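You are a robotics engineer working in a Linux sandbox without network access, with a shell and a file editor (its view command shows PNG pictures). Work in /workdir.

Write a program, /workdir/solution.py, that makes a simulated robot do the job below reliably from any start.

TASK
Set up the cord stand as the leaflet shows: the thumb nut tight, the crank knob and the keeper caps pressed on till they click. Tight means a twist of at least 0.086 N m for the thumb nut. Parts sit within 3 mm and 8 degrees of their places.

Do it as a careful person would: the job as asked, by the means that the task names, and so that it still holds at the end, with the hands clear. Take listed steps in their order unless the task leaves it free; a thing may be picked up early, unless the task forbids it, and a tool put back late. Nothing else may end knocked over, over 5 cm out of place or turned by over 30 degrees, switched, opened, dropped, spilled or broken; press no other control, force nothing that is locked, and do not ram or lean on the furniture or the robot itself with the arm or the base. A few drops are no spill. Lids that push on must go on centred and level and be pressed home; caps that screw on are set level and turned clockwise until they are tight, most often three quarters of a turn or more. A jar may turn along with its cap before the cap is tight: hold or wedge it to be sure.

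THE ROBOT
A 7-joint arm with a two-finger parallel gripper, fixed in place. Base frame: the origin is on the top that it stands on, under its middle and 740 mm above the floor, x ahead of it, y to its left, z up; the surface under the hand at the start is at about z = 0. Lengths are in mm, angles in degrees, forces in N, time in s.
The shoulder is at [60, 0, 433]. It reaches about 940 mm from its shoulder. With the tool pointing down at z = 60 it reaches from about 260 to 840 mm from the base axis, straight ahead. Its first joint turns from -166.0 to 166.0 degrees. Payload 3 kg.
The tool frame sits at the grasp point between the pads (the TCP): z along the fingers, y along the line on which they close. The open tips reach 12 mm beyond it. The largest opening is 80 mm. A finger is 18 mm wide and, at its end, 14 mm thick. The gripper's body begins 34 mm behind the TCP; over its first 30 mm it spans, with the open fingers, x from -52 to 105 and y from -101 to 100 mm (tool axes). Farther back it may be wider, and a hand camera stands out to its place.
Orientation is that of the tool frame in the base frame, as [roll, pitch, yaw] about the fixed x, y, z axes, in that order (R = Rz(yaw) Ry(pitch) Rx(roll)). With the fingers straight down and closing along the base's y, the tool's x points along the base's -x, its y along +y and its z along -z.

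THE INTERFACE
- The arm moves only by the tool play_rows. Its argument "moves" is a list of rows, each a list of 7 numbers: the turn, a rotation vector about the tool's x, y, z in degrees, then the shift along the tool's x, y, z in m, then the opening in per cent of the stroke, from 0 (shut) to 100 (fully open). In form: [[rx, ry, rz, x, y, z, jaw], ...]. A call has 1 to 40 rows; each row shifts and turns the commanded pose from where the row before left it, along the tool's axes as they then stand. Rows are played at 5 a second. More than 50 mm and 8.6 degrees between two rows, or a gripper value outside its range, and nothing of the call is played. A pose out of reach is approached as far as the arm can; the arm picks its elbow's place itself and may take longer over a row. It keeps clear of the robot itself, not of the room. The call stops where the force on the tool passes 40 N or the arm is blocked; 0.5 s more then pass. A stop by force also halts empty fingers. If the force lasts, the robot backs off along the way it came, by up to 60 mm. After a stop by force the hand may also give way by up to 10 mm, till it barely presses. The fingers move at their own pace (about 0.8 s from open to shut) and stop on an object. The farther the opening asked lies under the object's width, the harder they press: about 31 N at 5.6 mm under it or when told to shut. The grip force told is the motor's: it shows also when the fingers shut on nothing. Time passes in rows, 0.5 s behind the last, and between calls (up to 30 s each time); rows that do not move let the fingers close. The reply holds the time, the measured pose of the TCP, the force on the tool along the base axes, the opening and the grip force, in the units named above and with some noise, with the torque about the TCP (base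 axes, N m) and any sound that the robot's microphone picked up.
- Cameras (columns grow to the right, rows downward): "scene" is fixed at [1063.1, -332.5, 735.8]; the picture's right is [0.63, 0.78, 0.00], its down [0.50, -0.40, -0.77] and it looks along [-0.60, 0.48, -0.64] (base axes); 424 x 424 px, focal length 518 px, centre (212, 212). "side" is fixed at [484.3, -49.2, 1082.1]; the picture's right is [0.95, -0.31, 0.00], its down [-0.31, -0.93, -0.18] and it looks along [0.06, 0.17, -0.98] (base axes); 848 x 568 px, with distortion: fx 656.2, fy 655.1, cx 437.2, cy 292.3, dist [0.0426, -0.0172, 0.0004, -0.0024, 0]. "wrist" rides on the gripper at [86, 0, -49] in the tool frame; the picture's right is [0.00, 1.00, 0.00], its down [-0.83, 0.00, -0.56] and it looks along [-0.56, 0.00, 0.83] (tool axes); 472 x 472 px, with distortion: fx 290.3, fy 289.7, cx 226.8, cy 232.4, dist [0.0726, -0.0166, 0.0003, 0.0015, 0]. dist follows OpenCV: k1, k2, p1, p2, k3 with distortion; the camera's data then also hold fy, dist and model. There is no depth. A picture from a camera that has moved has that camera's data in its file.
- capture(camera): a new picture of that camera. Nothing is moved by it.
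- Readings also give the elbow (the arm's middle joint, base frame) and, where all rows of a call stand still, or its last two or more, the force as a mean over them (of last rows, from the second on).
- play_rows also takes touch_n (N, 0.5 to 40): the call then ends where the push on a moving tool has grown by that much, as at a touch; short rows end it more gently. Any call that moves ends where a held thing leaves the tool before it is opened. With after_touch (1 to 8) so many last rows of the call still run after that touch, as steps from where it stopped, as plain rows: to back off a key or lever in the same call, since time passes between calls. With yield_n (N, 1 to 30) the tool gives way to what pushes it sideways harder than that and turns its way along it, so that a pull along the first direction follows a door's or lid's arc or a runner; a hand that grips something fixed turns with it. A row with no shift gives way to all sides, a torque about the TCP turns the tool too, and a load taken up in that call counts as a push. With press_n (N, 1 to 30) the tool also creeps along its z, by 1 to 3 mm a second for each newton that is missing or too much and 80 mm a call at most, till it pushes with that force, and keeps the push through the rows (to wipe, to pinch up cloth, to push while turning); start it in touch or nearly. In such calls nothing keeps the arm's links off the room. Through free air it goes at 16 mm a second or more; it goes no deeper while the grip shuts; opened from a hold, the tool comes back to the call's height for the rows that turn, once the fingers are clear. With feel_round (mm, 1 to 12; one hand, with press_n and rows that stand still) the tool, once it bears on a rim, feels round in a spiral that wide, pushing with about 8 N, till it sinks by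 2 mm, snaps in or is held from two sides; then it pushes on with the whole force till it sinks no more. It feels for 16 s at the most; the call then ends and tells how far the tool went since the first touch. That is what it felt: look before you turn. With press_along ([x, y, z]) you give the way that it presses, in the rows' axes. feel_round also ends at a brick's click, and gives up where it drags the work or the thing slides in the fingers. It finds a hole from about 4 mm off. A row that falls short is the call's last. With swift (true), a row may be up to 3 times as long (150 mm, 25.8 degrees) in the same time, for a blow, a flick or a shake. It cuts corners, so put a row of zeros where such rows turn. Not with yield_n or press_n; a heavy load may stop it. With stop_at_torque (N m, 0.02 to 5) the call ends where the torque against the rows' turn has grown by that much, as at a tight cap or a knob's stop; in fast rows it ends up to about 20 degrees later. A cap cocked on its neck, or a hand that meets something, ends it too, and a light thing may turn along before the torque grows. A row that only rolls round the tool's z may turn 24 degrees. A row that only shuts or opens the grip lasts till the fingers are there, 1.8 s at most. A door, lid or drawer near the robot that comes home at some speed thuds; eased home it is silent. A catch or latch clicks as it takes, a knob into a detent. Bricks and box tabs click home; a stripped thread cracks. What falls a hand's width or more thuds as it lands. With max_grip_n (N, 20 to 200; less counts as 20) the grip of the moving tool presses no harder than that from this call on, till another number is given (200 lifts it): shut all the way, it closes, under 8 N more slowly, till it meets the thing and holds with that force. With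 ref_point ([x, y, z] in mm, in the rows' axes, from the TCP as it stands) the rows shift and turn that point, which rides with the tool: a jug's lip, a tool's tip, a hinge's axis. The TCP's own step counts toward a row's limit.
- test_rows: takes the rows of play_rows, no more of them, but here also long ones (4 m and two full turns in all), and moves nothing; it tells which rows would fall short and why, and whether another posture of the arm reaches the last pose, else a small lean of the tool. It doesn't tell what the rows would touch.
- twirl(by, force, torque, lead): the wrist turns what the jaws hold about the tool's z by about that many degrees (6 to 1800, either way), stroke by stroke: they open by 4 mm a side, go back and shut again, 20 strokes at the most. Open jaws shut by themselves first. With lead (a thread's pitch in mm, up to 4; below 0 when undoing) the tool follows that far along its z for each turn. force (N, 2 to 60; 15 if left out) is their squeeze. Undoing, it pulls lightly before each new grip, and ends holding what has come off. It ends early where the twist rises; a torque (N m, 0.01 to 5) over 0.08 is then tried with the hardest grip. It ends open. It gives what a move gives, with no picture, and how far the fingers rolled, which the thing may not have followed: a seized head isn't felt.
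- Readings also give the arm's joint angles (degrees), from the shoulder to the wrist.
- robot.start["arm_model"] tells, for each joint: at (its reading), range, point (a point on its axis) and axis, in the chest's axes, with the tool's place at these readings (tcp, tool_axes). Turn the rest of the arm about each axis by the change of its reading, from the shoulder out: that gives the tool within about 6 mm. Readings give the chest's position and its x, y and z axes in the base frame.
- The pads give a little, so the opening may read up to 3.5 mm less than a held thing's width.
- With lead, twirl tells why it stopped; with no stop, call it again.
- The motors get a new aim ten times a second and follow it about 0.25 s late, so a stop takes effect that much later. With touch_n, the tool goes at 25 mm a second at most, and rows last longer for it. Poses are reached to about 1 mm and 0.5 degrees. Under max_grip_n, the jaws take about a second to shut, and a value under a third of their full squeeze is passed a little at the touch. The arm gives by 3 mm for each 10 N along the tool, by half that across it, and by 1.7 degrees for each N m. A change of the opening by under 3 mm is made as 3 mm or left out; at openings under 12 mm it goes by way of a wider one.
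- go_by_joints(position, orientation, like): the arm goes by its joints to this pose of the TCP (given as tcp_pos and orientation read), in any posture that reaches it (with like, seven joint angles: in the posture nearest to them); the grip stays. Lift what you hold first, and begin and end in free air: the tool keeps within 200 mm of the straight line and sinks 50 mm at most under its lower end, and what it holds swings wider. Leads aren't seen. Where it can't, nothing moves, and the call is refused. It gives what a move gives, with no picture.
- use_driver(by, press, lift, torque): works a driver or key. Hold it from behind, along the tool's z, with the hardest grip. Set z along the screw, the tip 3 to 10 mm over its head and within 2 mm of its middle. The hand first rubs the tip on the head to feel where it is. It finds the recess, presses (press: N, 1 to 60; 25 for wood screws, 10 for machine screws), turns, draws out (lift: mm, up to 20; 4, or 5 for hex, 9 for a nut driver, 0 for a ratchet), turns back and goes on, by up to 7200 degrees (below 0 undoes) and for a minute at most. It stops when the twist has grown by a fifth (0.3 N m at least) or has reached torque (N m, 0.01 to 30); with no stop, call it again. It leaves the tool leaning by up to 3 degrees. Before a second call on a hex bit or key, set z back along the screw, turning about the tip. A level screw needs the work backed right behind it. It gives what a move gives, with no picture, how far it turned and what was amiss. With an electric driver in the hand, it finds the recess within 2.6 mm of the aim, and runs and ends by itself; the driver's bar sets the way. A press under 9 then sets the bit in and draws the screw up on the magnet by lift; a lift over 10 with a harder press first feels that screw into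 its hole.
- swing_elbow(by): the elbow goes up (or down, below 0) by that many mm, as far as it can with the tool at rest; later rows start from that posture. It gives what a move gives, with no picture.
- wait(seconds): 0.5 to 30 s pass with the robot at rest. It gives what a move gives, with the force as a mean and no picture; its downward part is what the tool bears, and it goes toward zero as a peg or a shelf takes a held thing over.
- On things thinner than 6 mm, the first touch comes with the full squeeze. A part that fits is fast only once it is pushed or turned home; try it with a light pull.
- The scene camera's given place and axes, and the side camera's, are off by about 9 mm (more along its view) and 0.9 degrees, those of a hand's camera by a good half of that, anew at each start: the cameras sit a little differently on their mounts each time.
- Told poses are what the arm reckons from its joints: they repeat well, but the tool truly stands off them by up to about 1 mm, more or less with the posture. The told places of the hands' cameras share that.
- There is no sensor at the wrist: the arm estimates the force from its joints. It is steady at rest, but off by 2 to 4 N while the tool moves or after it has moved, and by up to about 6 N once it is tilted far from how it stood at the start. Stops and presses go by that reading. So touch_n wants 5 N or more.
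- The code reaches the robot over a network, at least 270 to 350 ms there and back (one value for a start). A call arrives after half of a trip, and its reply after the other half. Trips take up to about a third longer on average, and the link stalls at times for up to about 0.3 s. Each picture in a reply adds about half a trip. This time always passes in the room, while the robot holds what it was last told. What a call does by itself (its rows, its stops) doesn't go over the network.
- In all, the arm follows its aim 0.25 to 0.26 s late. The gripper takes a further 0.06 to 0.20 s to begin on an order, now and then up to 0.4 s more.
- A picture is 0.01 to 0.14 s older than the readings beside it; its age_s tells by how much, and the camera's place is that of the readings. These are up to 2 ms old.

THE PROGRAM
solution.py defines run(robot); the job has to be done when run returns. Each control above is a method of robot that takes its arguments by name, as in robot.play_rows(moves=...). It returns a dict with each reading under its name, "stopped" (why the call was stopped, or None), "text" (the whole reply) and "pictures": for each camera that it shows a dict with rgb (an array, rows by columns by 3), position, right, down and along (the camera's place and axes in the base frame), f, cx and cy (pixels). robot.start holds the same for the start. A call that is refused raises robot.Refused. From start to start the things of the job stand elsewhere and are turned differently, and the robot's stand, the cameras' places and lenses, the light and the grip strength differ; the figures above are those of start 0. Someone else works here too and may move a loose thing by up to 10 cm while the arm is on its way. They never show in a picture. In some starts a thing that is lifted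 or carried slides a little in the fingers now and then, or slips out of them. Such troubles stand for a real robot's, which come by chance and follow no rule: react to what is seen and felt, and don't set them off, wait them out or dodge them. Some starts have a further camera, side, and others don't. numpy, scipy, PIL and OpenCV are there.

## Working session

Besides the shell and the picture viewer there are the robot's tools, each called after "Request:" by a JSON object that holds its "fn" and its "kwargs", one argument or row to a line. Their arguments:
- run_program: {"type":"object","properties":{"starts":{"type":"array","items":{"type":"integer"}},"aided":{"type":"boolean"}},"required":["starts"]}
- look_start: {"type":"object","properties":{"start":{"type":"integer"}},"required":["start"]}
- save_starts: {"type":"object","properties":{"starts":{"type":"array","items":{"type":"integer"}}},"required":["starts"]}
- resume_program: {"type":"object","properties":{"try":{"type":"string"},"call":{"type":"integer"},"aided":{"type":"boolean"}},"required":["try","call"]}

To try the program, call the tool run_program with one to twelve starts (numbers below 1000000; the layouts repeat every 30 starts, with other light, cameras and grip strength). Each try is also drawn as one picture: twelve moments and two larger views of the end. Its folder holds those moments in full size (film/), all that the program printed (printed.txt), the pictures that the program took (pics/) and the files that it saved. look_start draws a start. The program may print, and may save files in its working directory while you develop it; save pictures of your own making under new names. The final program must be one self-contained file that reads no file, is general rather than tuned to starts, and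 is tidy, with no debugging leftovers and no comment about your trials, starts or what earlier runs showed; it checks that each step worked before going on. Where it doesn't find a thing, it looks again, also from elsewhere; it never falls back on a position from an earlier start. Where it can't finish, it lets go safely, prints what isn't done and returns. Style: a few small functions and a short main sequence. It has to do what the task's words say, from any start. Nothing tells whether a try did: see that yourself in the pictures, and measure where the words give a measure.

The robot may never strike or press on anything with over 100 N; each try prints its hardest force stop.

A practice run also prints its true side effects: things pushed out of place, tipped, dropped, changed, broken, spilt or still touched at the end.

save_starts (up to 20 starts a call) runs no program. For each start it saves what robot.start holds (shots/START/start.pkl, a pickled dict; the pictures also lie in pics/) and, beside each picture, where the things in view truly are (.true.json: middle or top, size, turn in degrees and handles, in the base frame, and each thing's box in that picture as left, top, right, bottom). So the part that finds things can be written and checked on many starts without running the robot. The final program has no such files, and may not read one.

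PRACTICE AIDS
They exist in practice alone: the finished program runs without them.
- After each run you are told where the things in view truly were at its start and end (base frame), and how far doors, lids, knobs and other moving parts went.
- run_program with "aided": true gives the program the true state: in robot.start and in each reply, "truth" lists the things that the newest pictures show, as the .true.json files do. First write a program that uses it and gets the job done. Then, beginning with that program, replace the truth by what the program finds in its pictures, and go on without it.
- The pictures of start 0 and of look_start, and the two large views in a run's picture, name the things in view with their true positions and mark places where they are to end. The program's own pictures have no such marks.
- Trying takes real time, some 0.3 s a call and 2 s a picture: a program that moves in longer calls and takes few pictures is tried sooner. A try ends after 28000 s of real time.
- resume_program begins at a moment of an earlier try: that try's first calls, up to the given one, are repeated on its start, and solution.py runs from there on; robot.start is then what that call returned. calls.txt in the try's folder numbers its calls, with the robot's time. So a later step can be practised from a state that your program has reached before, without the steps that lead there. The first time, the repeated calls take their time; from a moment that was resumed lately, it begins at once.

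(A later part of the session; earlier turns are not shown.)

Request:
{"fn": "run_program", "kwargs": {
  "starts": [249,252,253,254,256,257,258,259,260,261,262,263],
  "aided": true
}}

```text
start 249: the program ran to its end; ended at 2719 s after 1378 calls; force stops 0; side effects: none; picture: runs/065_start249/film.png
truly, at the start (base frame, mm): cord spool middle [607.0, 150.0, 37.0], turned -152.0 degrees; guide eye middle [548.0, 166.0, 33.0], turned -45.0 degrees; tension disc middle [235.0, -140.0, 19.0], turned -135.0 degrees; cord spool middle [542.0, -26.0, 37.0], turned 144.0 degrees; guide eye middle [498.0, 117.0, 33.0], turned -45.0 degrees; tension disc middle [196.0, -179.0, 19.0], turned -135.0 degrees; tension spring middle [53.0, -307.0, 8.0], turned -163.0 degrees; measuring wheel middle [274.0, -221.0, 21.0], turned -135.0 degrees; pinch roller middle [52.0, -193.0, 7.0], turned -176.0 degrees; thumb nut middle [313.0, 158.0, 7.0], turned 99.0 degrees; crank knob middle [133.0, -256.0, 8.0], turned -138.0 degrees; keeper cap middle [403.0, 293.0, 8.0], turned -157.0 degrees; keeper cap middle [472.0, 286.0, 8.0], turned -69.0 degrees; keeper cap middle [424.0, 184.0, 17.0], turned 33.0 degrees; cord stand base middle [375.0, -28.0, 51.0], turned -135.0 degrees; cord stand leaflet middle [518.0, -275.0, 133.0], turned -137.0 degrees
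truly, at the end (base frame, mm): cord spool middle [416.0, 68.0, 51.0], turned 133.0 degrees; guide eye middle [382.0, 21.0, 47.0], turned -135.0 degrees; tension disc middle [373.0, -29.0, 52.0], turned -21.0 degrees; cord spool middle [470.0, 14.0, 51.0], turned 105.0 degrees; guide eye middle [424.0, -21.0, 47.0], turned -135.0 degrees; tension disc middle [373.0, -29.0, 58.0], turned -81.0 degrees; tension spring middle [372.0, -29.0, 69.0], turned -75.0 degrees; measuring wheel middle [332.0, -98.0, 61.0], turned -136.0 degrees; pinch roller middle [294.0, -60.0, 56.0], turned -144.0 degrees; thumb nut middle [373.0, -30.0, 83.0], turned 32.0 degrees; crank knob middle [312.0, -118.0, 74.0], turned -5.0 degrees; keeper cap middle [471.0, 14.0, 88.0], turned 166.0 degrees; keeper cap middle [417.0, 68.0, 88.0], turned -129.0 degrees; keeper cap middle [332.0, -99.0, 81.0], turned 49.0 degrees; cord stand base middle [374.0, -28.0, 51.0], turned -135.0 degrees; cord stand parts board middle [375.0, -28.0, 10.0], turned -135.0 degrees
guide eye: the part does not go on
guide eye: the part does not stay upright
The cord stand is set up.
CHECK ok

start 252: the program ran to its end; ended at 2845 s after 1465 calls; force stops 0; side effects: none; picture: runs/065_start252/film.png
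truly, at the start (base frame, mm): cord spool middle [771.0, 355.0, 37.0], turned -60.0 degrees; guide eye middle [689.0, 378.0, 33.0], turned -45.0 degrees; tension disc middle [376.0, 72.0, 19.0], turned -135.0 degrees; cord spool middle [772.0, 234.0, 32.0], turned 47.0 degrees; guide eye middle [640.0, 329.0, 33.0], turned -45.0 degrees; tension disc middle [337.0, 33.0, 19.0], turned -135.0 degrees; tension spring middle [286.0, 25.0, 17.0], turned 40.0 degrees; measuring wheel middle [429.0, -21.0, 21.0], turned -14.0 degrees; pinch roller middle [232.0, -79.0, 7.0], turned 41.0 degrees; thumb nut middle [399.0, 209.0, 16.0], turned -137.0 degrees; crank knob middle [228.0, 139.0, 8.0], turned -4.0 degrees; keeper cap middle [586.0, 443.0, 8.0], turned -158.0 degrees; keeper cap middle [707.0, 423.0, 17.0], turned -176.0 degrees; keeper cap middle [466.0, 332.0, 10.0], turned 51.0 degrees; cord stand base middle [516.0, 184.0, 51.0], turned -135.0 degrees; cord stand parts board middle [516.0, 184.0, 10.0], turned -135.0 degrees
truly, at the end (base frame, mm): cord spool middle [613.0, 227.0, 51.0], turned -15.0 degrees; guide eye middle [567.0, 191.0, 47.0], turned 45.0 degrees; tension disc middle [515.0, 183.0, 52.0], turned -120.0 degrees; cord spool middle [559.0, 281.0, 51.0], turned 146.0 degrees; guide eye middle [524.0, 234.0, 47.0], turned 45.0 degrees; tension disc middle [515.0, 183.0, 58.0], turned -65.0 degrees; tension spring middle [515.0, 182.0, 69.0], turned 25.0 degrees; measuring wheel middle [474.0, 114.0, 61.0], turned -134.0 degrees; pinch roller middle [436.0, 152.0, 56.0], turned -12.0 degrees; thumb nut middle [516.0, 183.0, 83.0], turned -72.0 degrees; crank knob middle [455.0, 93.0, 74.0], turned -91.0 degrees; keeper cap middle [474.0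, 113.0, 81.0], turned 127.0 degrees; keeper cap middle [613.0, 227.0, 88.0], turned -162.0 degrees; keeper cap middle [559.0, 280.0, 88.0], turned 155.0 degrees; cord stand base middle [517.0, 184.0, 51.0], turned -135.0 degrees; cord stand parts board middle [517.0, 184.0, 10.0], turned -135.0 degrees
guide eye: the part has slipped
guide eye: the part does not stay upright
guide eye: the fingers did not find the part
tension disc: the part has slipped
cord spool: the fingers did not find the part
keeper cap: the part does not go on
The cord stand is set up.
CHECK ok

start 253: the program ran to its end; ended at 1974 s after 1054 calls; force stops 0; side effects: none; picture: runs/065_start253/film.png
truly, at the start (base frame, mm): cord spool middle [373.0, 140.0, 37.0], turned -22.0 degrees; guide eye middle [329.0, 53.0, 33.0], turned 45.0 degrees; tension disc middle [635.0, -260.0, 19.0], turned -45.0 degrees; cord spool middle [429.0, 60.0, 37.0], turned 130.0 degrees; guide eye middle [378.0, 3.0, 33.0], turned 45.0 degrees; tension disc middle [674.0, -299.0, 19.0], turned -45.0 degrees; tension spring middle [713.0, -428.0, 8.0], turned 132.0 degrees; measuring wheel middle [740.0, -215.0, 21.0], turned -48.0 degrees; pinch roller middle [507.0, -432.0, 7.0], turned 107.0 degrees; thumb nut middle [455.0, -196.0, 16.0], turned 146.0 degrees; crank knob middle [697.0, -354.0, 17.0], turned 122.0 degrees; keeper cap middle [291.0, 19.0, 17.0], turned 8.0 degrees; keeper cap middle [262.0, 68.0, 8.0], turned 164.0 degrees; keeper cap middle [369.0, -192.0, 8.0], turned 2.0 degrees
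truly, at the end (base frame, mm): cord spool middle [427.0, -79.0, 51.0], turned -36.0 degrees; guide eye middle [474.0, -114.0, 47.0], turned -44.0 degrees; tension disc middle [525.0, -122.0, 52.0], turned -30.0 degrees; cord spool middle [482.0, -24.0, 51.0], turned -15.0 degrees; guide eye middle [517.0, -71.0, 47.0], turned -45.0 degrees; tension disc middle [525.0, -123.0, 58.0], turned 15.0 degrees; tension spring middle [525.0, -123.0, 69.0], turned -125.0 degrees; measuring wheel middle [594.0, -163.0, 61.0], turned -43.0 degrees; pinch roller middle [556.0, -201.0, 56.0], turned 92.0 degrees; thumb nut middle [525.0, -122.0, 83.0], turned 116.0 degrees; crank knob middle [614.0, -182.0, 74.0], turned -136.0 degrees; keeper cap middle [481.0, -24.0, 88.0], turned -52.0 degrees; keeper cap middle [594.0, -163.0, 81.0], turned -168.0 degrees; keeper cap middle [427.0, -78.0, 88.0], turned 25.0 degrees; cord stand base middle [524.0, -121.0, 51.0], turned -45.0 degrees; cord stand parts board middle [524.0, -120.0, 10.0], turned -45.0 degrees
cord spool: the part does not go on
cord spool: the part has slipped
keeper cap: the part has slipped
The cord stand is set up.
CHECK ok

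start 254: the program ran to its end; ended at 1679 s after 838 calls; force stops 0; side effects: none; picture: runs/065_start254/film.png
truly, at the start (base frame, mm): cord spool middle [752.0, 327.0, 37.0], turned -135.0 degrees; guide eye middle [689.0, 378.0, 33.0], turned -45.0 degrees; tension disc middle [376.0, 72.0, 19.0], turned -135.0 degrees; cord spool middle [678.0, 160.0, 34.0], turned 53.0 degrees; guide eye middle [640.0, 329.0, 33.0], turned -45.0 degrees; tension disc middle [337.0, 33.0, 19.0], turned -135.0 degrees; tension spring middle [259.0, 136.0, 8.0], turned 108.0 degrees; measuring wheel middle [415.0, -9.0, 21.0], turned -135.0 degrees; pinch roller middle [212.0, -48.0, 7.0], turned 53.0 degrees; thumb nut middle [341.0, 110.0, 16.0], turned -175.0 degrees; crank knob middle [227.0, 108.0, 8.0], turned 150.0 degrees; keeper cap middle [509.0, 574.0, 8.0], turned 86.0 degrees; keeper cap middle [677.0, 323.0, 17.0], turned -156.0 degrees; keeper cap middle [361.0, 307.0, 8.0], turned 16.0 degrees; cord stand leaflet middle [731.0, 8.0, 133.0], turned -133.0 degrees; blue cloth middle [394.0, -287.0, 22.0], its own corners [[397.0, -321.0, 9.0], [298.0, -390.0, 10.0], [393.0, -363.0, 25.0], [396.0, -176.0, 1.0]], 21% lying open
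truly, at the end (base frame, mm): cord spool middle [614.0, 226.0, 51.0], turned -135.0 degrees; guide eye middle [567.0, 191.0, 47.0], turned 45.0 degrees; tension disc middle [516.0, 182.0, 52.0], turned -90.0 degrees; cord spool middle [560.0, 280.0, 51.0], turned -175.0 degrees; guide eye middle [524.0, 233.0, 47.0], turned 45.0 degrees; tension disc middle [515.0, 182.0, 58.0], turned -105.0 degrees; tension spring middle [515.0, 182.0, 69.0], turned 19.0 degrees; measuring wheel middle [475.0, 113.0, 61.0], turned -136.0 degrees; pinch roller middle [437.0, 151.0, 56.0], turned -6.0 degrees; thumb nut middle [516.0, 182.0, 83.0], turned -136.0 degrees; crank knob middle [454.0, 94.0, 74.0], turned -116.0 degrees; keeper cap middle [559.0, 280.0, 88.0], turned 131.0 degrees; keeper cap middle [613.0, 226.0, 88.0], turned 173.0 degrees; keeper cap middle [474.0, 113.0, 81.0], turned 2.0 degrees; cord stand base middle [517.0, 184.0, 51.0], turned -135.0 degrees; cord stand parts board middle [517.0, 184.0, 10.0], turned -135.0 degrees
The cord stand is set up.
CHECK ok

start 256: the program ran to its end; ended at 1774 s after 875 calls; force stops 0; side effects: none; picture: runs/065_start256/film.png
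truly, at the start (base frame, mm): cord spool middle [310.0, -710.0, 37.0], turned 168.0 degrees; guide eye middle [343.0, -654.0, 33.0], turned -135.0 degrees; tension disc middle [37.0, -341.0, 19.0], turned 135.0 degrees; cord spool middle [245.0, -646.0, 37.0], turned 173.0 degrees; guide eye middle [294.0, -605.0, 33.0], turned -135.0 degrees; tension disc middle [-2.0, -302.0, 19.0], turned 135.0 degrees; tension spring middle [68.0, -269.0, 17.0], turned 128.0 degrees; measuring wheel middle [-71.0, -406.0, 21.0], turned 53.0 degrees; pinch roller middle [-83.0, -172.0, 7.0], turned 117.0 degrees; thumb nut middle [191.0, -264.0, 7.0], turned -69.0 degrees; crank knob middle [-20.0, -199.0, 8.0], turned 162.0 degrees; keeper cap middle [445.0, -506.0, 8.0], turned 134.0 degrees; keeper cap middle [510.0, -567.0, 8.0], turned 29.0 degrees; keeper cap middle [334.0, -432.0, 8.0], turned 171.0 degrees; cord stand base middle [149.0, -481.0, 51.0], turned 135.0 degrees; cord stand parts board middle [149.0, -481.0, 10.0], turned 135.0 degrees
truly, at the end (base frame, mm): cord spool middle [191.0, -578.0, 51.0], turned 167.0 degrees; guide eye middle [156.0, -531.0, 47.0], turned 135.0 degrees; tension disc middle [147.0, -480.0, 52.0], turned 135.0 degrees; cord spool middle [245.0, -524.0, 51.0], turned -158.0 degrees; guide eye middle [198.0, -489.0, 47.0], turned -45.0 degrees; tension disc middle [147.0, -480.0, 58.0], turned 165.0 degrees; tension spring middle [147.0, -480.0, 69.0], turned 126.0 degrees; measuring wheel middle [78.0, -439.0, 61.0], turned 135.0 degrees; pinch roller middle [116.0, -401.0, 56.0], turned 136.0 degrees; thumb nut middle [147.0, -480.0, 83.0], turned -90.0 degrees; crank knob middle [58.0, -420.0, 74.0], turned 165.0 degrees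; keeper cap middle [245.0, -524.0, 88.0], turned 119.0 degrees; keeper cap middle [78.0, -439.0, 81.0], turned -15.0 degrees; keeper cap middle [191.0, -578.0, 88.0], turned 141.0 degrees; cord stand base middle [149.0, -482.0, 51.0], turned 135.0 degrees; cord stand parts board middle [149.0, -481.0, 10.0], turned 135.0 degrees
spring: the part is no longer there
The cord stand is set up.
CHECK ok

start 257: the program ran to its end; ended at 1954 s after 987 calls; force stops 0; side effects: none; picture: runs/065_start257/film.png
truly, at the start (base frame, mm): cord spool middle [212.0, 285.0, 37.0], turned -72.0 degrees; guide eye middle [245.0, 220.0, 33.0], turned 90.0 degrees; tension disc middle [683.0, 215.0, 19.0], turned 0.0 degrees; cord spool middle [320.0, 265.0, 37.0], turned -89.0 degrees; guide eye middle [315.0, 220.0, 33.0], turned 90.0 degrees; tension disc middle [738.0, 215.0, 19.0], turned 0.0 degrees; tension spring middle [760.0, 41.0, 8.0], turned -176.0 degrees; measuring wheel middle [713.0, 300.0, 21.0], turned 0.0 degrees; pinch roller middle [842.0, 83.0, 7.0], turned -31.0 degrees; thumb nut middle [565.0, 108.0, 11.0], turned -163.0 degrees; crank knob middle [747.0, 128.0, 17.0], turned -79.0 degrees; keeper cap middle [218.0, 101.0, 8.0], turned 125.0 degrees; keeper cap middle [302.0, 49.0, 8.0], turned -3.0 degrees; keeper cap middle [414.0, 104.0, 12.0], turned -83.0 degrees; cord stand base middle [505.0, 235.0, 51.0], turned 0.0 degrees; cord stand parts board middle [505.0, 235.0, 10.0], turned 0.0 degrees
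truly, at the end (base frame, mm): cord spool middle [407.0, 273.0, 51.0], turned -117.0 degrees; guide eye middle [465.0, 205.0, 47.0], turned 0.0 degrees; tension disc middle [507.0, 235.0, 52.0], turned 15.0 degrees; cord spool middle [407.0, 197.0, 51.0], turned -45.0 degrees; guide eye middle [465.0, 265.0, 47.0], turned 180.0 degrees; tension disc middle [508.0, 235.0, 58.0], turned 0.0 degrees; tension spring middle [507.0, 234.0, 69.0], turned 138.0 degrees; measuring wheel middle [585.0, 255.0, 61.0], turned 0.0 degrees; pinch roller middle [585.0, 201.0, 56.0], turned 103.0 degrees; thumb nut middle [507.0, 235.0, 83.0], turned 13.0 degrees; crank knob middle [613.0, 255.0, 74.0], turned -112.0 degrees; keeper cap middle [585.0, 255.0, 81.0], turned 165.0 degrees; keeper cap middle [407.0, 197.0, 88.0], turned 12.0 degrees; keeper cap middle [407.0, 273.0, 88.0], turned 49.0 degrees; cord stand base middle [505.0, 235.0, 51.0], turned 0.0 degrees; cord stand parts board middle [505.0, 235.0, 10.0], turned 0.0 degrees
The cord stand is set up.
CHECK ok

start 258: the program ran to its end; ended at 1677 s after 865 calls; force stops 0; side effects: none; picture: runs/065_start258/film.png
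truly, at the start (base frame, mm): cord spool middle [823.0, 284.0, 37.0], turned 108.0 degrees; guide eye middle [725.0, 343.0, 33.0], turned -45.0 degrees; tension disc middle [412.0, 37.0, 19.0], turned -135.0 degrees; cord spool middle [745.0, 251.0, 37.0], turned 123.0 degrees; guide eye middle [675.0, 293.0, 33.0], turned -45.0 degrees; tension disc middle [373.0, -2.0, 19.0], turned -135.0 degrees; tension spring middle [298.0, 112.0, 8.0], turned 18.0 degrees; measuring wheel middle [466.0, -57.0, 21.0], turned 142.0 degrees; pinch roller middle [241.0, -98.0, 7.0], turned 110.0 degrees; thumb nut middle [484.0, 269.0, 7.0], turned -161.0 degrees; crank knob middle [267.0, 49.0, 12.0], turned 142.0 degrees; keeper cap middle [593.0, 378.0, 8.0], turned 93.0 degrees; keeper cap middle [746.0, 443.0, 8.0], turned 166.0 degrees; keeper cap middle [422.0, 170.0, 17.0], turned -145.0 degrees
truly, at the end (base frame, mm): cord spool middle [595.0, 244.0, 51.0], turned 159.0 degrees; guide eye middle [602.0, 155.0, 47.0], turned 45.0 degrees; tension disc middle [551.0, 146.0, 52.0], turned -120.0 degrees; cord spool middle [648.0, 191.0, 51.0], turned -177.0 degrees; guide eye middle [560.0, 198.0, 47.0], turned 45.0 degrees; tension disc middle [551.0, 147.0, 58.0], turned -135.0 degrees; tension spring middle [551.0, 146.0, 69.0], turned 49.0 degrees; measuring wheel middle [510.0, 78.0, 61.0], turned -133.0 degrees; pinch roller middle [472.0, 116.0, 56.0], turned 104.0 degrees; thumb nut middle [551.0, 147.0, 83.0], turned 178.0 degrees; crank knob middle [491.0, 57.0, 74.0], turned -38.0 degrees; keeper cap middle [510.0, 78.0, 81.0], turned 4.0 degrees; keeper cap middle [648.0, 191.0, 88.0], turned -171.0 degrees; keeper cap middle [594.0, 244.0, 88.0],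 turned -85.0 degrees; cord stand base middle [552.0, 148.0, 51.0], turned -135.0 degrees; cord stand parts board middle [552.0, 148.0, 10.0], turned -135.0 degrees
The cord stand is set up.
CHECK ok

start 259: the program ran to its end; ended at 1734 s after 906 calls; force stops 0; side effects: none; picture: runs/065_start259/film.png
truly, at the start (base frame, mm): cord spool middle [237.0, 300.0, 37.0], turned 0.0 degrees; guide eye middle [245.0, 220.0, 33.0], turned 90.0 degrees; tension disc middle [683.0, 215.0, 19.0], turned 0.0 degrees; cord spool middle [309.0, 295.0, 37.0], turned -94.0 degrees; guide eye middle [315.0, 220.0, 33.0], turned 90.0 degrees; tension disc middle [738.0, 215.0, 19.0], turned 0.0 degrees; tension spring middle [761.0, 66.0, 8.0], turned -150.0 degrees; measuring wheel middle [706.0, 336.0, 21.0], turned -22.0 degrees; pinch roller middle [863.0, 182.0, 7.0], turned -42.0 degrees; thumb nut middle [667.0, 56.0, 7.0], turned -70.0 degrees; crank knob middle [725.0, 135.0, 17.0], turned 38.0 degrees; keeper cap middle [158.0, 126.0, 8.0], turned -160.0 degrees; keeper cap middle [184.0, 262.0, 8.0], turned 101.0 degrees; keeper cap middle [582.0, 61.0, 8.0], turned 147.0 degrees; cord stand base middle [505.0, 235.0, 51.0], turned 0.0 degrees; cord stand parts board middle [505.0, 235.0, 10.0], turned 0.0 degrees
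truly, at the end (base frame, mm): cord spool middle [407.0, 197.0, 51.0], turned 15.0 degrees; guide eye middle [466.0, 206.0, 47.0], turned 0.0 degrees; tension disc middle [508.0, 235.0, 52.0], turned 15.0 degrees; cord spool middle [408.0, 273.0, 51.0], turned -80.0 degrees; guide eye middle [466.0, 265.0, 47.0], turned -2.0 degrees; tension disc middle [508.0, 235.0, 58.0], turned -45.0 degrees; tension spring middle [508.0, 235.0, 69.0], turned -76.0 degrees; measuring wheel middle [585.0, 255.0, 61.0], turned -5.0 degrees; pinch roller middle [585.0, 201.0, 56.0], turned -81.0 degrees; thumb nut middle [508.0, 235.0, 83.0], turned -61.0 degrees; crank knob middle [613.0, 253.0, 74.0], turned -39.0 degrees; keeper cap middle [408.0, 197.0, 88.0], turned -25.0 degrees; keeper cap middle [585.0, 255.0, 81.0], turned 161.0 degrees; keeper cap middle [407.0, 273.0, 88.0], turned 162.0 degrees; cord stand base middle [506.0, 235.0, 51.0], turned 0.0 degrees; cord stand parts board middle [505.0, 235.0, 10.0], turned 0.0 degrees
thumb nut: the part is no longer there
The cord stand is set up.
CHECK ok

start 260: the program ran to its end; ended at 1730 s after 889 calls; force stops 0; side effects: none; picture: runs/065_start260/film.png
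truly, at the start (base frame, mm): cord spool middle [794.0, 359.0, 33.0], turned 135.0 degrees; guide eye middle [689.0, 378.0, 33.0], turned -45.0 degrees; tension disc middle [376.0, 72.0, 19.0], turned -135.0 degrees; cord spool middle [709.0, 253.0, 37.0], turned -169.0 degrees; guide eye middle [640.0, 329.0, 33.0], turned -45.0 degrees; tension disc middle [337.0, 33.0, 19.0], turned -135.0 degrees; tension spring middle [247.0, 102.0, 8.0], turned 89.0 degrees; measuring wheel middle [415.0, -9.0, 21.0], turned -135.0 degrees; pinch roller middle [215.0, 12.0, 7.0], turned 5.0 degrees; thumb nut middle [331.0, 161.0, 16.0], turned 180.0 degrees; crank knob middle [243.0, 159.0, 8.0], turned 63.0 degrees; keeper cap middle [522.0, 522.0, 8.0], turned -76.0 degrees; keeper cap middle [584.0, 491.0, 8.0], turned -167.0 degrees; keeper cap middle [441.0, 386.0, 8.0], turned -96.0 degrees; cord stand base middle [516.0, 184.0, 51.0], turned -135.0 degrees; cord stand parts board middle [516.0, 184.0, 10.0], turned -135.0 degrees
truly, at the end (base frame, mm): cord spool middle [559.0, 280.0, 51.0], turned -144.0 degrees; guide eye middle [566.0, 191.0, 47.0], turned 44.0 degrees; tension disc middle [515.0, 182.0, 52.0], turned -120.0 degrees; cord spool middle [613.0, 226.0, 51.0], turned -154.0 degrees; guide eye middle [524.0, 233.0, 47.0], turned 45.0 degrees; tension disc middle [515.0, 183.0, 58.0], turned -105.0 degrees; tension spring middle [516.0, 182.0, 69.0], turned 118.0 degrees; measuring wheel middle [474.0, 113.0, 61.0], turned -134.0 degrees; pinch roller middle [436.0, 151.0, 56.0], turned 31.0 degrees; thumb nut middle [515.0, 182.0, 83.0], turned -159.0 degrees; crank knob middle [455.0, 93.0, 74.0], turned -85.0 degrees; keeper cap middle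 [559.0, 280.0, 88.0], turned -106.0 degrees; keeper cap middle [474.0, 113.0, 81.0], turned -108.0 degrees; keeper cap middle [613.0, 226.0, 88.0], turned -140.0 degrees; cord stand base middle [517.0, 184.0, 51.0], turned -135.0 degrees; cord stand parts board middle [517.0, 184.0, 10.0], turned -135.0 degrees
crank knob: the part is no longer there
The cord stand is set up.
CHECK ok

start 261: the program ran to its end; ended at 1688 s after 863 calls; force stops 0; side effects: none; picture: runs/065_start261/film.png
truly, at the start (base frame, mm): cord spool middle [759.0, 361.0, 37.0], turned 81.0 degrees; guide eye middle [689.0, 379.0, 33.0], turned -45.0 degrees; tension disc middle [376.0, 72.0, 19.0], turned -135.0 degrees; cord spool middle [648.0, 152.0, 37.0], turned -139.0 degrees; guide eye middle [640.0, 329.0, 33.0], turned -45.0 degrees; tension disc middle [337.0, 33.0, 19.0], turned -135.0 degrees; tension spring middle [279.0, -25.0, 8.0], turned 136.0 degrees; measuring wheel middle [415.0, -9.0, 21.0], turned -135.0 degrees; pinch roller middle [217.0, 122.0, 7.0], turned -86.0 degrees; thumb nut middle [301.0, 155.0, 8.0], turned 128.0 degrees; crank knob middle [299.0, 0.0, 17.0], turned 5.0 degrees; keeper cap middle [566.0, 532.0, 8.0], turned -124.0 degrees; keeper cap middle [699.0, 536.0, 8.0], turned 129.0 degrees; keeper cap middle [341.0, 136.0, 17.0], turned 117.0 degrees; cord stand base middle [516.0, 184.0, 51.0], turned -135.0 degrees; cord stand parts board middle [516.0, 184.0, 10.0], turned -135.0 degrees
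truly, at the end (base frame, mm): cord spool middle [612.0, 226.0, 51.0], turned 81.0 degrees; guide eye middle [566.0, 191.0, 47.0], turned 45.0 degrees; tension disc middle [515.0, 182.0, 52.0], turned -105.0 degrees; cord spool middle [558.0, 280.0, 51.0], turned -139.0 degrees; guide eye middle [523.0, 234.0, 47.0], turned 45.0 degrees; tension disc middle [515.0, 182.0, 58.0], turned -105.0 degrees; tension spring middle [514.0, 183.0, 69.0], turned 166.0 degrees; measuring wheel middle [474.0, 113.0, 61.0], turned -135.0 degrees; pinch roller middle [436.0, 151.0, 56.0], turned 133.0 degrees; thumb nut middle [515.0, 183.0, 83.0], turned 96.0 degrees; crank knob middle [454.0, 93.0, 74.0], turned -23.0 degrees; keeper cap middle [559.0, 280.0, 88.0], turned 131.0 degrees; keeper cap middle [474.0, 113.0, 81.0], turned 5.0 degrees; keeper cap middle [612.0, 226.0, 88.0], turned -166.0 degrees; cord stand base middle [516.0, 184.0, 51.0], turned -135.0 degrees; cord stand parts board middle [516.0, 184.0, 10.0], turned -135.0 degrees
The cord stand is set up.
CHECK ok

start 262: the program ran to its end; ended at 1805 s after 876 calls; force stops 0; side effects: none; picture: runs/065_start262/film.png
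truly, at the start (base frame, mm): cord spool middle [829.0, 269.0, 37.0], turned 176.0 degrees; guide eye middle [725.0, 343.0, 33.0], turned -45.0 degrees; tension disc middle [412.0, 37.0, 19.0], turned -135.0 degrees; cord spool middle [758.0, 204.0, 37.0], turned 106.0 degrees; guide eye middle [675.0, 293.0, 33.0], turned -45.0 degrees; tension disc middle [373.0, -2.0, 19.0], turned -135.0 degrees; tension spring middle [250.0, 0.0, 8.0], turned -80.0 degrees; measuring wheel middle [462.0, -77.0, 21.0], turned 151.0 degrees; pinch roller middle [281.0, 96.0, 7.0], turned 162.0 degrees; thumb nut middle [443.0, 199.0, 16.0], turned 39.0 degrees; crank knob middle [273.0, -71.0, 8.0], turned 23.0 degrees; keeper cap middle [711.0, 414.0, 17.0], turned -53.0 degrees; keeper cap middle [755.0, 453.0, 8.0], turned -78.0 degrees; keeper cap middle [506.0, 355.0, 8.0], turned -20.0 degrees
truly, at the end (base frame, mm): cord spool middle [595.0, 245.0, 51.0], turned -120.0 degrees; guide eye middle [602.0, 155.0, 47.0], turned 45.0 degrees; tension disc middle [550.0, 147.0, 58.0], turned -75.0 degrees; cord spool middle [648.0, 191.0, 51.0], turned 121.0 degrees; guide eye middle [559.0, 198.0, 47.0], turned 45.0 degrees; tension disc middle [551.0, 147.0, 52.0], turned -105.0 degrees; tension spring middle [550.0, 146.0, 69.0], turned -125.0 degrees; measuring wheel middle [510.0, 78.0, 61.0], turned -136.0 degrees; pinch roller middle [472.0, 116.0, 56.0], turned 148.0 degrees; thumb nut middle [551.0, 147.0, 83.0], turned -102.0 degrees; crank knob middle [490.0, 58.0, 74.0], turned -60.0 degrees; keeper cap middle [648.0, 191.0, 88.0], turned -51.0 degrees; keeper cap middle [595.0, 245.0, 88.0], turned -13.0 degrees; keeper cap middle [510.0, 78.0, 81.0],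 turned -51.0 degrees; cord stand base middle [552.0, 149.0, 51.0], turned -135.0 degrees; cord stand parts board middle [552.0, 149.0, 10.0], turned -135.0 degrees
spring: the part is no longer there
The cord stand is set up.
CHECK ok

start 263: the program ran to its end; ended at 1687 s after 889 calls; force stops 0; side effects: none; picture: runs/065_start263/film.png
truly, at the start (base frame, mm): cord spool middle [360.0, -171.0, 37.0], turned -125.0 degrees; guide eye middle [270.0, -195.0, 33.0], turned 0.0 degrees; tension disc middle [265.0, -633.0, 19.0], turned -90.0 degrees; cord spool middle [350.0, -271.0, 37.0], turned -90.0 degrees; guide eye middle [270.0, -265.0, 33.0], turned 0.0 degrees; tension disc middle [265.0, -688.0, 19.0], turned -90.0 degrees; tension spring middle [155.0, -766.0, 5.0], turned -51.0 degrees; measuring wheel middle [350.0, -663.0, 21.0], turned -90.0 degrees; pinch roller middle [156.0, -697.0, 12.0], turned 171.0 degrees; thumb nut middle [100.0, -608.0, 7.0], turned 133.0 degrees; crank knob middle [108.0, -661.0, 8.0], turned -138.0 degrees; keeper cap middle [102.0, -173.0, 8.0], turned -1.0 degrees; keeper cap middle [231.0, -162.0, 17.0], turned -118.0 degrees; keeper cap middle [71.0, -425.0, 8.0], turned -159.0 degrees
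truly, at the end (base frame, mm): cord spool middle [247.0, -357.0, 51.0], turned -96.0 degrees; guide eye middle [255.0, -416.0, 47.0], turned 90.0 degrees; tension disc middle [285.0, -457.0, 52.0], turned -90.0 degrees; cord spool middle [324.0, -357.0, 51.0], turned -90.0 degrees; guide eye middle [316.0, -415.0, 47.0], turned 90.0 degrees; tension disc middle [285.0, -457.0, 58.0], turned -90.0 degrees; tension spring middle [285.0, -457.0, 69.0], turned -55.0 degrees; measuring wheel middle [305.0, -535.0, 61.0], turned -88.0 degrees; pinch roller middle [251.0, -535.0, 56.0], turned -175.0 degrees; thumb nut middle [285.0, -457.0, 83.0], turned 136.0 degrees; crank knob middle [306.0, -563.0, 74.0], turned -36.0 degrees; keeper cap middle [305.0, -535.0, 81.0], turned -112.0 degrees; keeper cap middle [247.0, -357.0, 88.0], turned -54.0 degrees; keeper cap middle [323.0, -357.0, 88.0], turned -99.0 degrees; cord stand base middle [285.0, -455.0, 51.0], turned -90.0 degrees; cord stand parts board middle [285.0, -455.0, 10.0], turned -90.0 degrees
The cord stand is set up.
CHECK ok
```

```bash
cd /workdir; for s in 249 252; do echo == $s; awk '/^> mount  tension/{exit} {print}' runs/065_start$s/log.txt | grep -E "^> (mount|take|inspect|lower|survey)|^! (mount)|  hyp|  stem|carry|left the tool" | sed -E 's/\[[-0-9., ]{30,}\]//; s/ +/ /g' | cut -c1-190 | tail -n +6; done
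```

```text
== 249
> take G(c25 P([-260.1 -14.6 49. ] y-84 l0) w18/36 lay0 h40 True) d515 rel122 [call 111]
> lower guide eye 23 40.00 [0 180] [call 115]
 carry True P([-40. 30. 88.] y-180 l0) d364 rel48 
! mount TROUBLE the part does not go on
 carry False P([-360. -230. 60.] y-111 l0) d563 rel70 None
> mount guide eye 23 [call 131]
> inspect guide eye@[-360. -230. 38.] t0 az0 [call 131]
 hyp c-7.1 m8.5 t90 | c2.1 m15.2 t0 | c6.3 m12.1 t51 guide eye@[-338.6 -238.2 7.9] t90 az69 truth d=[-13.3 6.5 -0.9] tilt 82 yaw 69
 stem [-0.92, 0.37, -0.14] az158 truth d=[-13.3 6.5 -2. ] tilt 82 yaw 69
> take G(c129 P([-368. -226.3 13.5] y158 l0) w8/26 lay0 h13 False) d571 rel-20 [call 152]
 carry True P([-390. -170. 33.] y-117 l0) d597 rel70 
> inspect guide eye@[-390.6 -170.7 38. ] t0 az0 [call 162]
 hyp c-7.0 m4.4 t90 | c-1.5 m15.5 t90 | c-1.2 m11.9 t0 guide eye@[-376. -143.8 8.5] t90 az-26 truth d=[ -6.9 -11.4 -1.5] tilt 82 yaw 153
 stem [-0.46, -0.87, -0.14] az-118 truth d=[ -6.9 -11.4 -2. ] tilt 82 yaw 153
> take G(c44 P([-373.2 -138.6 16.1] y62 l50) w8/26 lay-32 h45 False) d585 rel-108 [call 183]
 #189 play_rows 27 t=333 [460.6, 364.5, 71.8] F [-0.2, 0.6, -0.4] gap 0.0 26.3 J [11, 46, 20, 126, -48, -1, -9] ['stopped in row 22: the held thing left the tool; the commanded pose is now t
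 carry False P([-330. -230. 64.9] y-111 l-32) d533 rel70 stopped in row 22: the held thing left the tool; the commanded pose is now the measured one
> inspect guide eye@[-338.5 -216. 38. ] t0 az0 [call 196]
 hyp c-4.5 m7.8 t90 | c-0.3 m14.6 t0 | c2.9 m10.5 t63 guide eye@[-354.2 -214. 9.2] t90 az110 truth d=[12.9 5.7 -2.2] tilt 82 yaw -67
 stem [0.92, 0.37, -0.14] az22 truth d=[12.9 5.7 -2. ] tilt 82 yaw -67
> take G(c134 P([-320.2 -200.2 13.5] y-158 l0) w8/26 lay0 h13 False) d524 rel27 [call 217]
 carry True P([-180. -230. 33.] y-112 l0) d383 rel70 
> inspect guide eye@[-180. -230. 38.] t0 az0 [call 227]
 hyp c-5.7 m7.5 t90 | c2.8 m15.0 t0 | c7.6 m11.7 t37 guide eye@[-193.7 -265.5 8.4] t90 az-24 truth d=[ 5.1 14.7 -1.4] tilt 82 yaw -22
 stem [0.37, 0.92, -0.14] az68 truth d=[ 5.1 14.7 -2. ] tilt 82 yaw -22
> take G(c134 P([-179.9 -231.5 13.5] y-112 l0) w8/26 lay0 h13 False) d383 rel70 [call 248]
 carry True P([-300. -230. 33.] y-111 l0) d503 rel70 
> inspect guide eye@[-300. -230. 38.] t0 az0 [call 258]
 hyp c-4.3 m8.1 t90 | c3.0 m15.0 t0 | c4.6 m12.1 t63 guide eye@[-312. -264.7 8.2] t90 az-19 truth d=[ 4.7 13.9 -1.2] tilt 82 yaw -21
 stem [0.34, 0.93, -0.14] az70 truth d=[ 4.7 13.9 -2. ] tilt 82 yaw -21
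> take G(c134 P([-299.5 -230.2 13.5] y-110 l0) w8/26 lay0 h13 False) d502 rel71 [call 279]
 carry True P([-390. -200. 33.] y-114 l0) d594 rel70 
! mount TROUBLE the part does not stay upright
> mount guide eye 23 [call 290]
> inspect guide eye@[-390. -200. 38.] t0 az0 [call 290]
 hyp c-4.0 m7.7 t90 | c-0.9 m15.0 t90 | c1.5 m14.6 t0 guide eye@[-404.3 -233.8 8. ] t90 az-19 truth d=[ 6.5 14.2 -1. ] tilt 82 yaw -24
 stem [0.4, 0.9, -0.14] az66 truth d=[ 6.5 14.2 -2. ] tilt 82 yaw -24
> take G(c134 P([-389.4 -200.3 13.5] y-114 l0) w8/26 lay0 h13 False) d593 rel70 [call 311]
 carry True P([-330. -230. 33.] y-111 l0) d533 rel70 
> inspect guide eye@[-190. -15. 47.] t0 az0 [call 321]
 hyp c-7.4 m8.5 t90 | c-0.6 m13.1 t0 | c5.5 m12.6 t47 guide eye@[-190. -15.1 46.2] t90 az91 truth d=[ -0.6 1.2 -13.2] tilt 0 yaw 90
 stem [-0.0, -0.0, -1.0] az-180 truth d=[ -0.6 1.2 -14. ] tilt 0 yaw 90
> take G(c0 P([-190. -15.1 53. ] y-179 l0) w8/26 lay0 h44 True) d453 rel31 [call 342]
> lower guide eye 23 44.00 [90 270] [call 346]
 carry True P([-40. 30. 92.] y90 l0) d364 rel-42 
> mount guide eye 23 [call 365]
> inspect guide eye@[-330. -230. 38.] t0 az0 [call 365]
 hyp c-4.1 m7.9 t90 | c3.2 m14.4 t0 | c4.8 m12.0 t62 guide eye@[-343. -264.3 8. ] t90 az-18 truth d=[ 5.3 14.3 -1. ] tilt 82 yaw -22
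 stem [0.34, 0.93, -0.14] az70 truth d=[ 5.3 14.3 -2. ] tilt 82 yaw -22
> take G(c134 P([-330.5 -229.8 13.5] y-110 l0) w8/26 lay0 h13 False) d533 rel71 [call 386]
 carry True P([-390. -170. 33.] y-117 l0) d597 rel70 
> inspect guide eye@[-390. -170. 38.] t0 az0 [call 396]
 hyp c-4.5 m7.9 t90 | c0.1 m14.1 t0 | c0.1 m16.0 t90 guide eye@[-405.8 -202.9 8.7] t90 az-26 truth d=[ 5.8 13.7 -1.7] tilt 82 yaw -27
 stem [0.43, 0.89, -0.14] az64 truth d=[ 5.8 13.7 -2. ] tilt 82 yaw -27
> take G(c134 P([-389.7 -169.9 13.5] y-116 l0) w8/26 lay0 h13 False) d597 rel71 [call 417]
 carry True P([-330. -200. 33.] y-114 l0) d534 rel70 
> inspect guide eye@[-330. -200. 38.] t0 az0 [call 427]
 hyp c-4.9 m7.1 t90 | c0.2 m14.1 t0 | c0.4 m17.2 t90 guide eye@[-344.8 -233.4 8.5] t90 az-24 truth d=[ 5.7 14.5 -1.5] tilt 82 yaw -25
 stem [0.4, 0.9, -0.14] az66 truth d=[ 5.7 14.5 -2. ] tilt 82 yaw -25
> take G(c134 P([-329.9 -199.9 13.5] y-114 l0) w8/26 lay0 h13 False) d534 rel70 [call 448]
 carry True P([-390. -170. 33.] y-117 l0) d597 rel70 
> inspect guide eye@[-390. -170. 38.] t0 az0 [call 458]
 hyp c-4.5 m8.1 t90 | c-1.8 m13.3 t90 | c0.9 m14.3 t0 guide eye@[-406.1 -203. 8.4] t90 az-23 truth d=[ 6.2 13.8 -1.4] tilt 82 yaw -27
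 stem [0.43, 0.89, -0.14] az64 truth d=[ 6.2 13.8 -2. ] tilt 82 yaw -27
> take G(c44 P([-408.7 -208.4 16.1] y-116 l50) w8/26 lay-32 h45 False) d612 rel67 [call 479]
 carry True P([-330. -230. 64.9] y-111 l-32) d533 rel70 
> inspect guide eye@[-330. -230. 38.] t0 az0 [call 489]
 hyp c-7.3 m6.2 t90 | c2.2 m14.5 t0 | c5.3 m12.3 t57 guide eye@[-331.5 -236.2 37.9] t90 az-19 truth d=[ 0.1 1. -13.9] tilt 0 yaw -21
 stem [-0.0, -0.0, -1.0] az-180 truth d=[ 0.1 1. -14. ] tilt 0 yaw -21
> take G(c0 P([-331.5 -236.2 44. ] y-109 l0) w8/26 lay0 h44 True) d534 rel72 [call 510]
> lower guide eye 23 44.00 [90 270] [call 514]
 carry True P([-40. -30. 92.] y-90 l0) d322 rel131 
== 252
> take G(c0 P([-260.2 -14.5 53. ] y177 l0) w8/26 lay0 h44 True) d735 rel11 [call 106]
> lower guide eye 23 44.00 [90 270] [call 110]
 carry True P([-40. 30. 92.] y-90 l0) d541 rel114 
> mount guide eye 23 [call 129]
> inspect guide eye@[-190. -15. 47.] t0 az0 [call 129]
 hyp c-5.9 m7.8 t90 | c0.2 m13.3 t0 | c4.6 m11.6 t59 guide eye@[-190.2 -14.9 46.6] t90 az94 truth d=[ 0.7 0.3 -13.6] tilt 0 yaw 90
 stem [-0.0, -0.0, -1.0] az-180 truth d=[ 0.7 0.3 -14. ] tilt 0 yaw 90
> take G(c0 P([-190.2 -14.9 53. ] y-176 l0) w8/26 lay0 h44 True) d667 rel20 [call 149]
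> lower guide eye 23 44.00 [90 270] [call 153]
 #155 play_rows 15 t=223 [547.2, 252.3, 149.9] F [1.1, 0.0, -0.4] gap 0.0 17.8 J [13, 30, 13, 126, -15, 26, -80] ['stopped in row 11: the held thing left the tool; the commanded pose is now 
 carry False P([-40. -30. 92.] y-90 l0) d519 rel108 stopped in row 11: the held thing left the tool; the commanded pose is now the measured one
! mount TROUBLE the part has slipped
> mount guide eye 23 [call 161]
> inspect guide eye@[-69.7 -26. 61. ] t0 az0 [call 161]
 hyp c-8.1 m6.9 t0 | c-1.3 m3.8 t3 | c-1.2 m4.1 t5 guide eye@[-93.6 2.8 26.1] t0 az0 truth d=[ 6.6 -12.5 0.9] tilt 90 yaw -101
 stem [0.37, -0.93, 0.0] az-68 truth d=[ 6.6 -12.5 0. ] tilt 90 yaw -101
> take G(c121 P([-94.3 4.7 37.2] y-68 l-5) w18/36 lay-5 h19 False) d582 rel132 [call 182]
 carry True P([ 0. -230. 39.2] y-65 l-5) d455 rel110 
> inspect guide eye@[ 0. -230. 38.] t0 az0 [call 192]
 hyp c-7.1 m7.2 t0 | c-0.5 m4.9 t6 | c0.8 m4.5 t35 guide eye@[ 0.9 -232.8 2.4] t0 az0 truth d=[ 7.5 -12.4 1.6] tilt 90 yaw -65
 stem [0.44, -0.9, 0.0] az-64 truth d=[ 7.5 -12.4 0. ] tilt 90 yaw -65
> take G(c134 P([ 17.1 -266.1 13.5] y-64 l0) w8/26 lay0 h13 False) d442 rel106 [call 213]
 carry True P([-120. -230. 33.5] y-86 l0) d574 rel90 
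> inspect guide eye@[-120. -230. 38.] t0 az0 [call 223]
 hyp c-7.6 m5.5 t0 | c-0.4 m4.3 t8 | c-0.4 m4.3 t7 guide eye@[-123.2 -192.5 2.4] t0 az0 truth d=[ 1.5 -14.4 1.6] tilt 90 yaw -87
 stem [0.03, -1.0, 0.0] az-88 truth d=[ 1.5 -14.4 0. ] tilt 90 yaw -87
> take G(c134 P([-121.9 -229.5 13.5] y-88 l0) w8/26 lay0 h13 False) d576 rel88 [call 244]
 carry True P([ -60. -230. 33.5] y-106 l0) d515 rel70 
> inspect guide eye@[ -60. -230. 38.] t0 az0 [call 254]
 hyp c-7.0 m5.4 t0 | c-0.7 m12.0 t90 | c-0.4 m12.0 t90 guide eye@[ -50. -194.2 2.6] t0 az0 truth d=[ -3.1 -13.4 1.4] tilt 90 yaw -106
 stem [-0.28, -0.96, 0.0] az-106 truth d=[ -3.1 -13.4 0. ] tilt 90 yaw -106
> take G(c120 P([ -49.5 -192.3 13.5] y-106 l0) w18/36 lay0 h19 False) d503 rel74 [call 275]
 carry True P([-150. -230. 38.5] y-106 l0) d604 rel70 
> inspect guide eye@[-150. -230. 38.] t0 az0 [call 285]
 hyp c-7.5 m5.7 t0 | c-0.1 m4.4 t5 | c-0.0 m4.7 t6 guide eye@[-150.7 -232.7 2.6] t0 az0 truth d=[ -2.8 -13.2 1.4] tilt 90 yaw -107
 stem [-0.31, -0.95, 0.0] az-108 truth d=[ -2.8 -13.2 0. ] tilt 90 yaw -107
> take G(c111 P([-150.1 -230.8 16.1] y87 l50) w18/36 lay-40 h40 False) d604 rel-97 [call 306]
 #311 play_rows 8 t=532 [458.9, 453.7, 48.0] F [0.5, 0.8, -0.3] gap 0.0 16.2 J [12, 61, 29, 101, 37, 41, 45] ['stopped in row 5: the held thing left the tool; the commanded pose is now the m
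 carry False P([ -90. -200. 59.9] y-89 l-40) d543 rel90 stopped in row 5: the held thing left the tool; the commanded pose is now the measured one
! mount TROUBLE the part does not stay upright
> mount guide eye 23 [call 319]
> inspect guide eye@[-149.7 -230.9 38. ] t0 az0 [call 319]
 hyp c-7.6 m5.5 t0 | c-0.1 m4.8 t4 | c-0.0 m4.7 t3 guide eye@[-150.5 -231.6 2.7] t0 az0 truth d=[ -5.1 -12.1 1.3] tilt 90 yaw -116
 stem [-0.44, -0.9, 0.0] az-116 truth d=[ -5.1 -12.1 0. ] tilt 90 yaw -116
> take G(c150 P([-167.8 -264.1 13.5] y-131 l0) w8/28 lay0 h13 False) d625 rel42 [call 340]
 #345 play_rows 9 t=598 [448.0, 489.8, 52.2] F [0.5, -0.3, -1.4] gap 0.0 18.2 J [50, 51, 2, 104, -3, 26, -40] ['stopped in row 6: the held thing left the tool; the commanded pose is now the 
 carry False P([ -90. -200. 33.5] y-109 l0) d543 rel70 stopped in row 6: the held thing left the tool; the commanded pose is now the measured one
> inspect guide eye@[-167.5 -264.1 38. ] t0 az0 [call 352]
 hyp c-6.8 m7.3 t0 | c-0.2 m12.1 t90 | c-0.2 m11.5 t90 guide eye@[-143.3 -237.6 2.5] t0 az0 truth d=[ -9.5 -10.3 1.5] tilt 90 yaw -132
 stem [-0.67, -0.74, 0.0] az-132 truth d=[ -9.5 -10.3 0. ] tilt 90 yaw -132
> take G(c210 P([-167. -265.9 13.5] y-117 l0) w8/28 lay0 h13 False) d625 rel56 [call 373]
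! mount TROUBLE the fingers did not find the part
> mount guide eye 23 [call 379]
> inspect guide eye@[ -97. -227.1 33. ] t0 az0 [call 379]
 hyp c-7.2 m7.1 t0 | c-0.4 m4.8 t5 | c-0.3 m5.3 t5 guide eye@[ -69.4 -245. 2.6] t0 az0 truth d=[ -0.7 -13.6 1.4] tilt 90 yaw -91
 stem [-0.1, -0.99, 0.0] az-96 truth d=[ -0.7 -13.6 0. ] tilt 90 yaw -91
> take G(c120 P([ -69.2 -243. 13.5] y-96 l0) w18/36 lay0 h19 False) d525 rel78 [call 400]
 carry True P([ 90. -200. 38.5] y-109 l0) d363 rel70 
> inspect guide eye@[ 90. -200. 38.] t0 az0 [call 410]
 hyp c-8.0 m5.4 t0 | c-0.5 m4.5 t3 | c-0.3 m4.4 t4 guide eye@[ 89.4 -202.3 2.5] t0 az0 truth d=[ -3.2 -13.2 1.5] tilt 90 yaw -107
 stem [-0.31, -0.95, 0.0] az-108 truth d=[ -3.2 -13.2 0. ] tilt 90 yaw -107
> take G(c134 P([ 77.9 -237.5 13.5] y-108 l0) w8/26 lay0 h13 False) d378 rel65 [call 431]
 carry True P([ 30. -200. 33.5] y-109 l0) d423 rel70 
> inspect guide eye@[ 30. -200. 38.] t0 az0 [call 441]
 hyp c-8.3 m5.6 t0 | c-1.0 m3.9 t4 | c-0.4 m5.1 t4 guide eye@[ 42.1 -164.6 2.4] t0 az0 truth d=[ -4. -12.7 1.6] tilt 90 yaw -109
 stem [-0.34, -0.94, 0.0] az-110 truth d=[ -4. -12.7 0. ] tilt 90 yaw -109
> take G(c121 P([ 41.5 -166.5 14.2] y-110 l5) w18/36 lay5 h19 False) d413 rel74 [call 462]
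 carry True P([ -60. -230. 39.2] y-106 l5) d515 rel70 
> inspect guide eye@[ -60. -230. 38.] t0 az0 [call 472]
 hyp c-6.8 m5.4 t0 | c-0.0 m4.5 t8 | c0.3 m4.9 t9 guide eye@[ -59. -228.1 2.6] t0 az0 truth d=[ -2.6 -13.5 1.4] tilt 90 yaw -105
 stem [-0.24, -0.97, 0.0] az-104 truth d=[ -2.6 -13.5 0. ] tilt 90 yaw -105
> take G(c51 P([ -58.5 -226.2 16.1] y76 l50) w18/36 lay-40 h40 False) d513 rel-108 [call 493]
 carry True P([ -90. -200. 60.] y-89 l-40) d543 rel90 
> inspect guide eye@[ -90. -200. 38.] t0 az0 [call 503]
 hyp c-6.0 m7.3 t90 | c1.3 m13.9 t0 | c6.2 m12.8 t41 guide eye@[ -90.1 -211.2 38.3] t90 az87 truth d=[ 0.2 0.6 -14.3] tilt 0 yaw 91
 stem [-0.0, -0.0, -1.0] az-180 truth d=[ 0.2 0.6 -14. ] tilt 0 yaw 91
> take G(c0 P([ -90.1 -211.2 44. ] y177 l0) w8/26 lay0 h44 True) d544 rel-5 [call 524]
> lower guide eye 23 44.00 [90 270] [call 528]
 carry True P([-40. -30. 92.] y-90 l0) d519 rel108 
```

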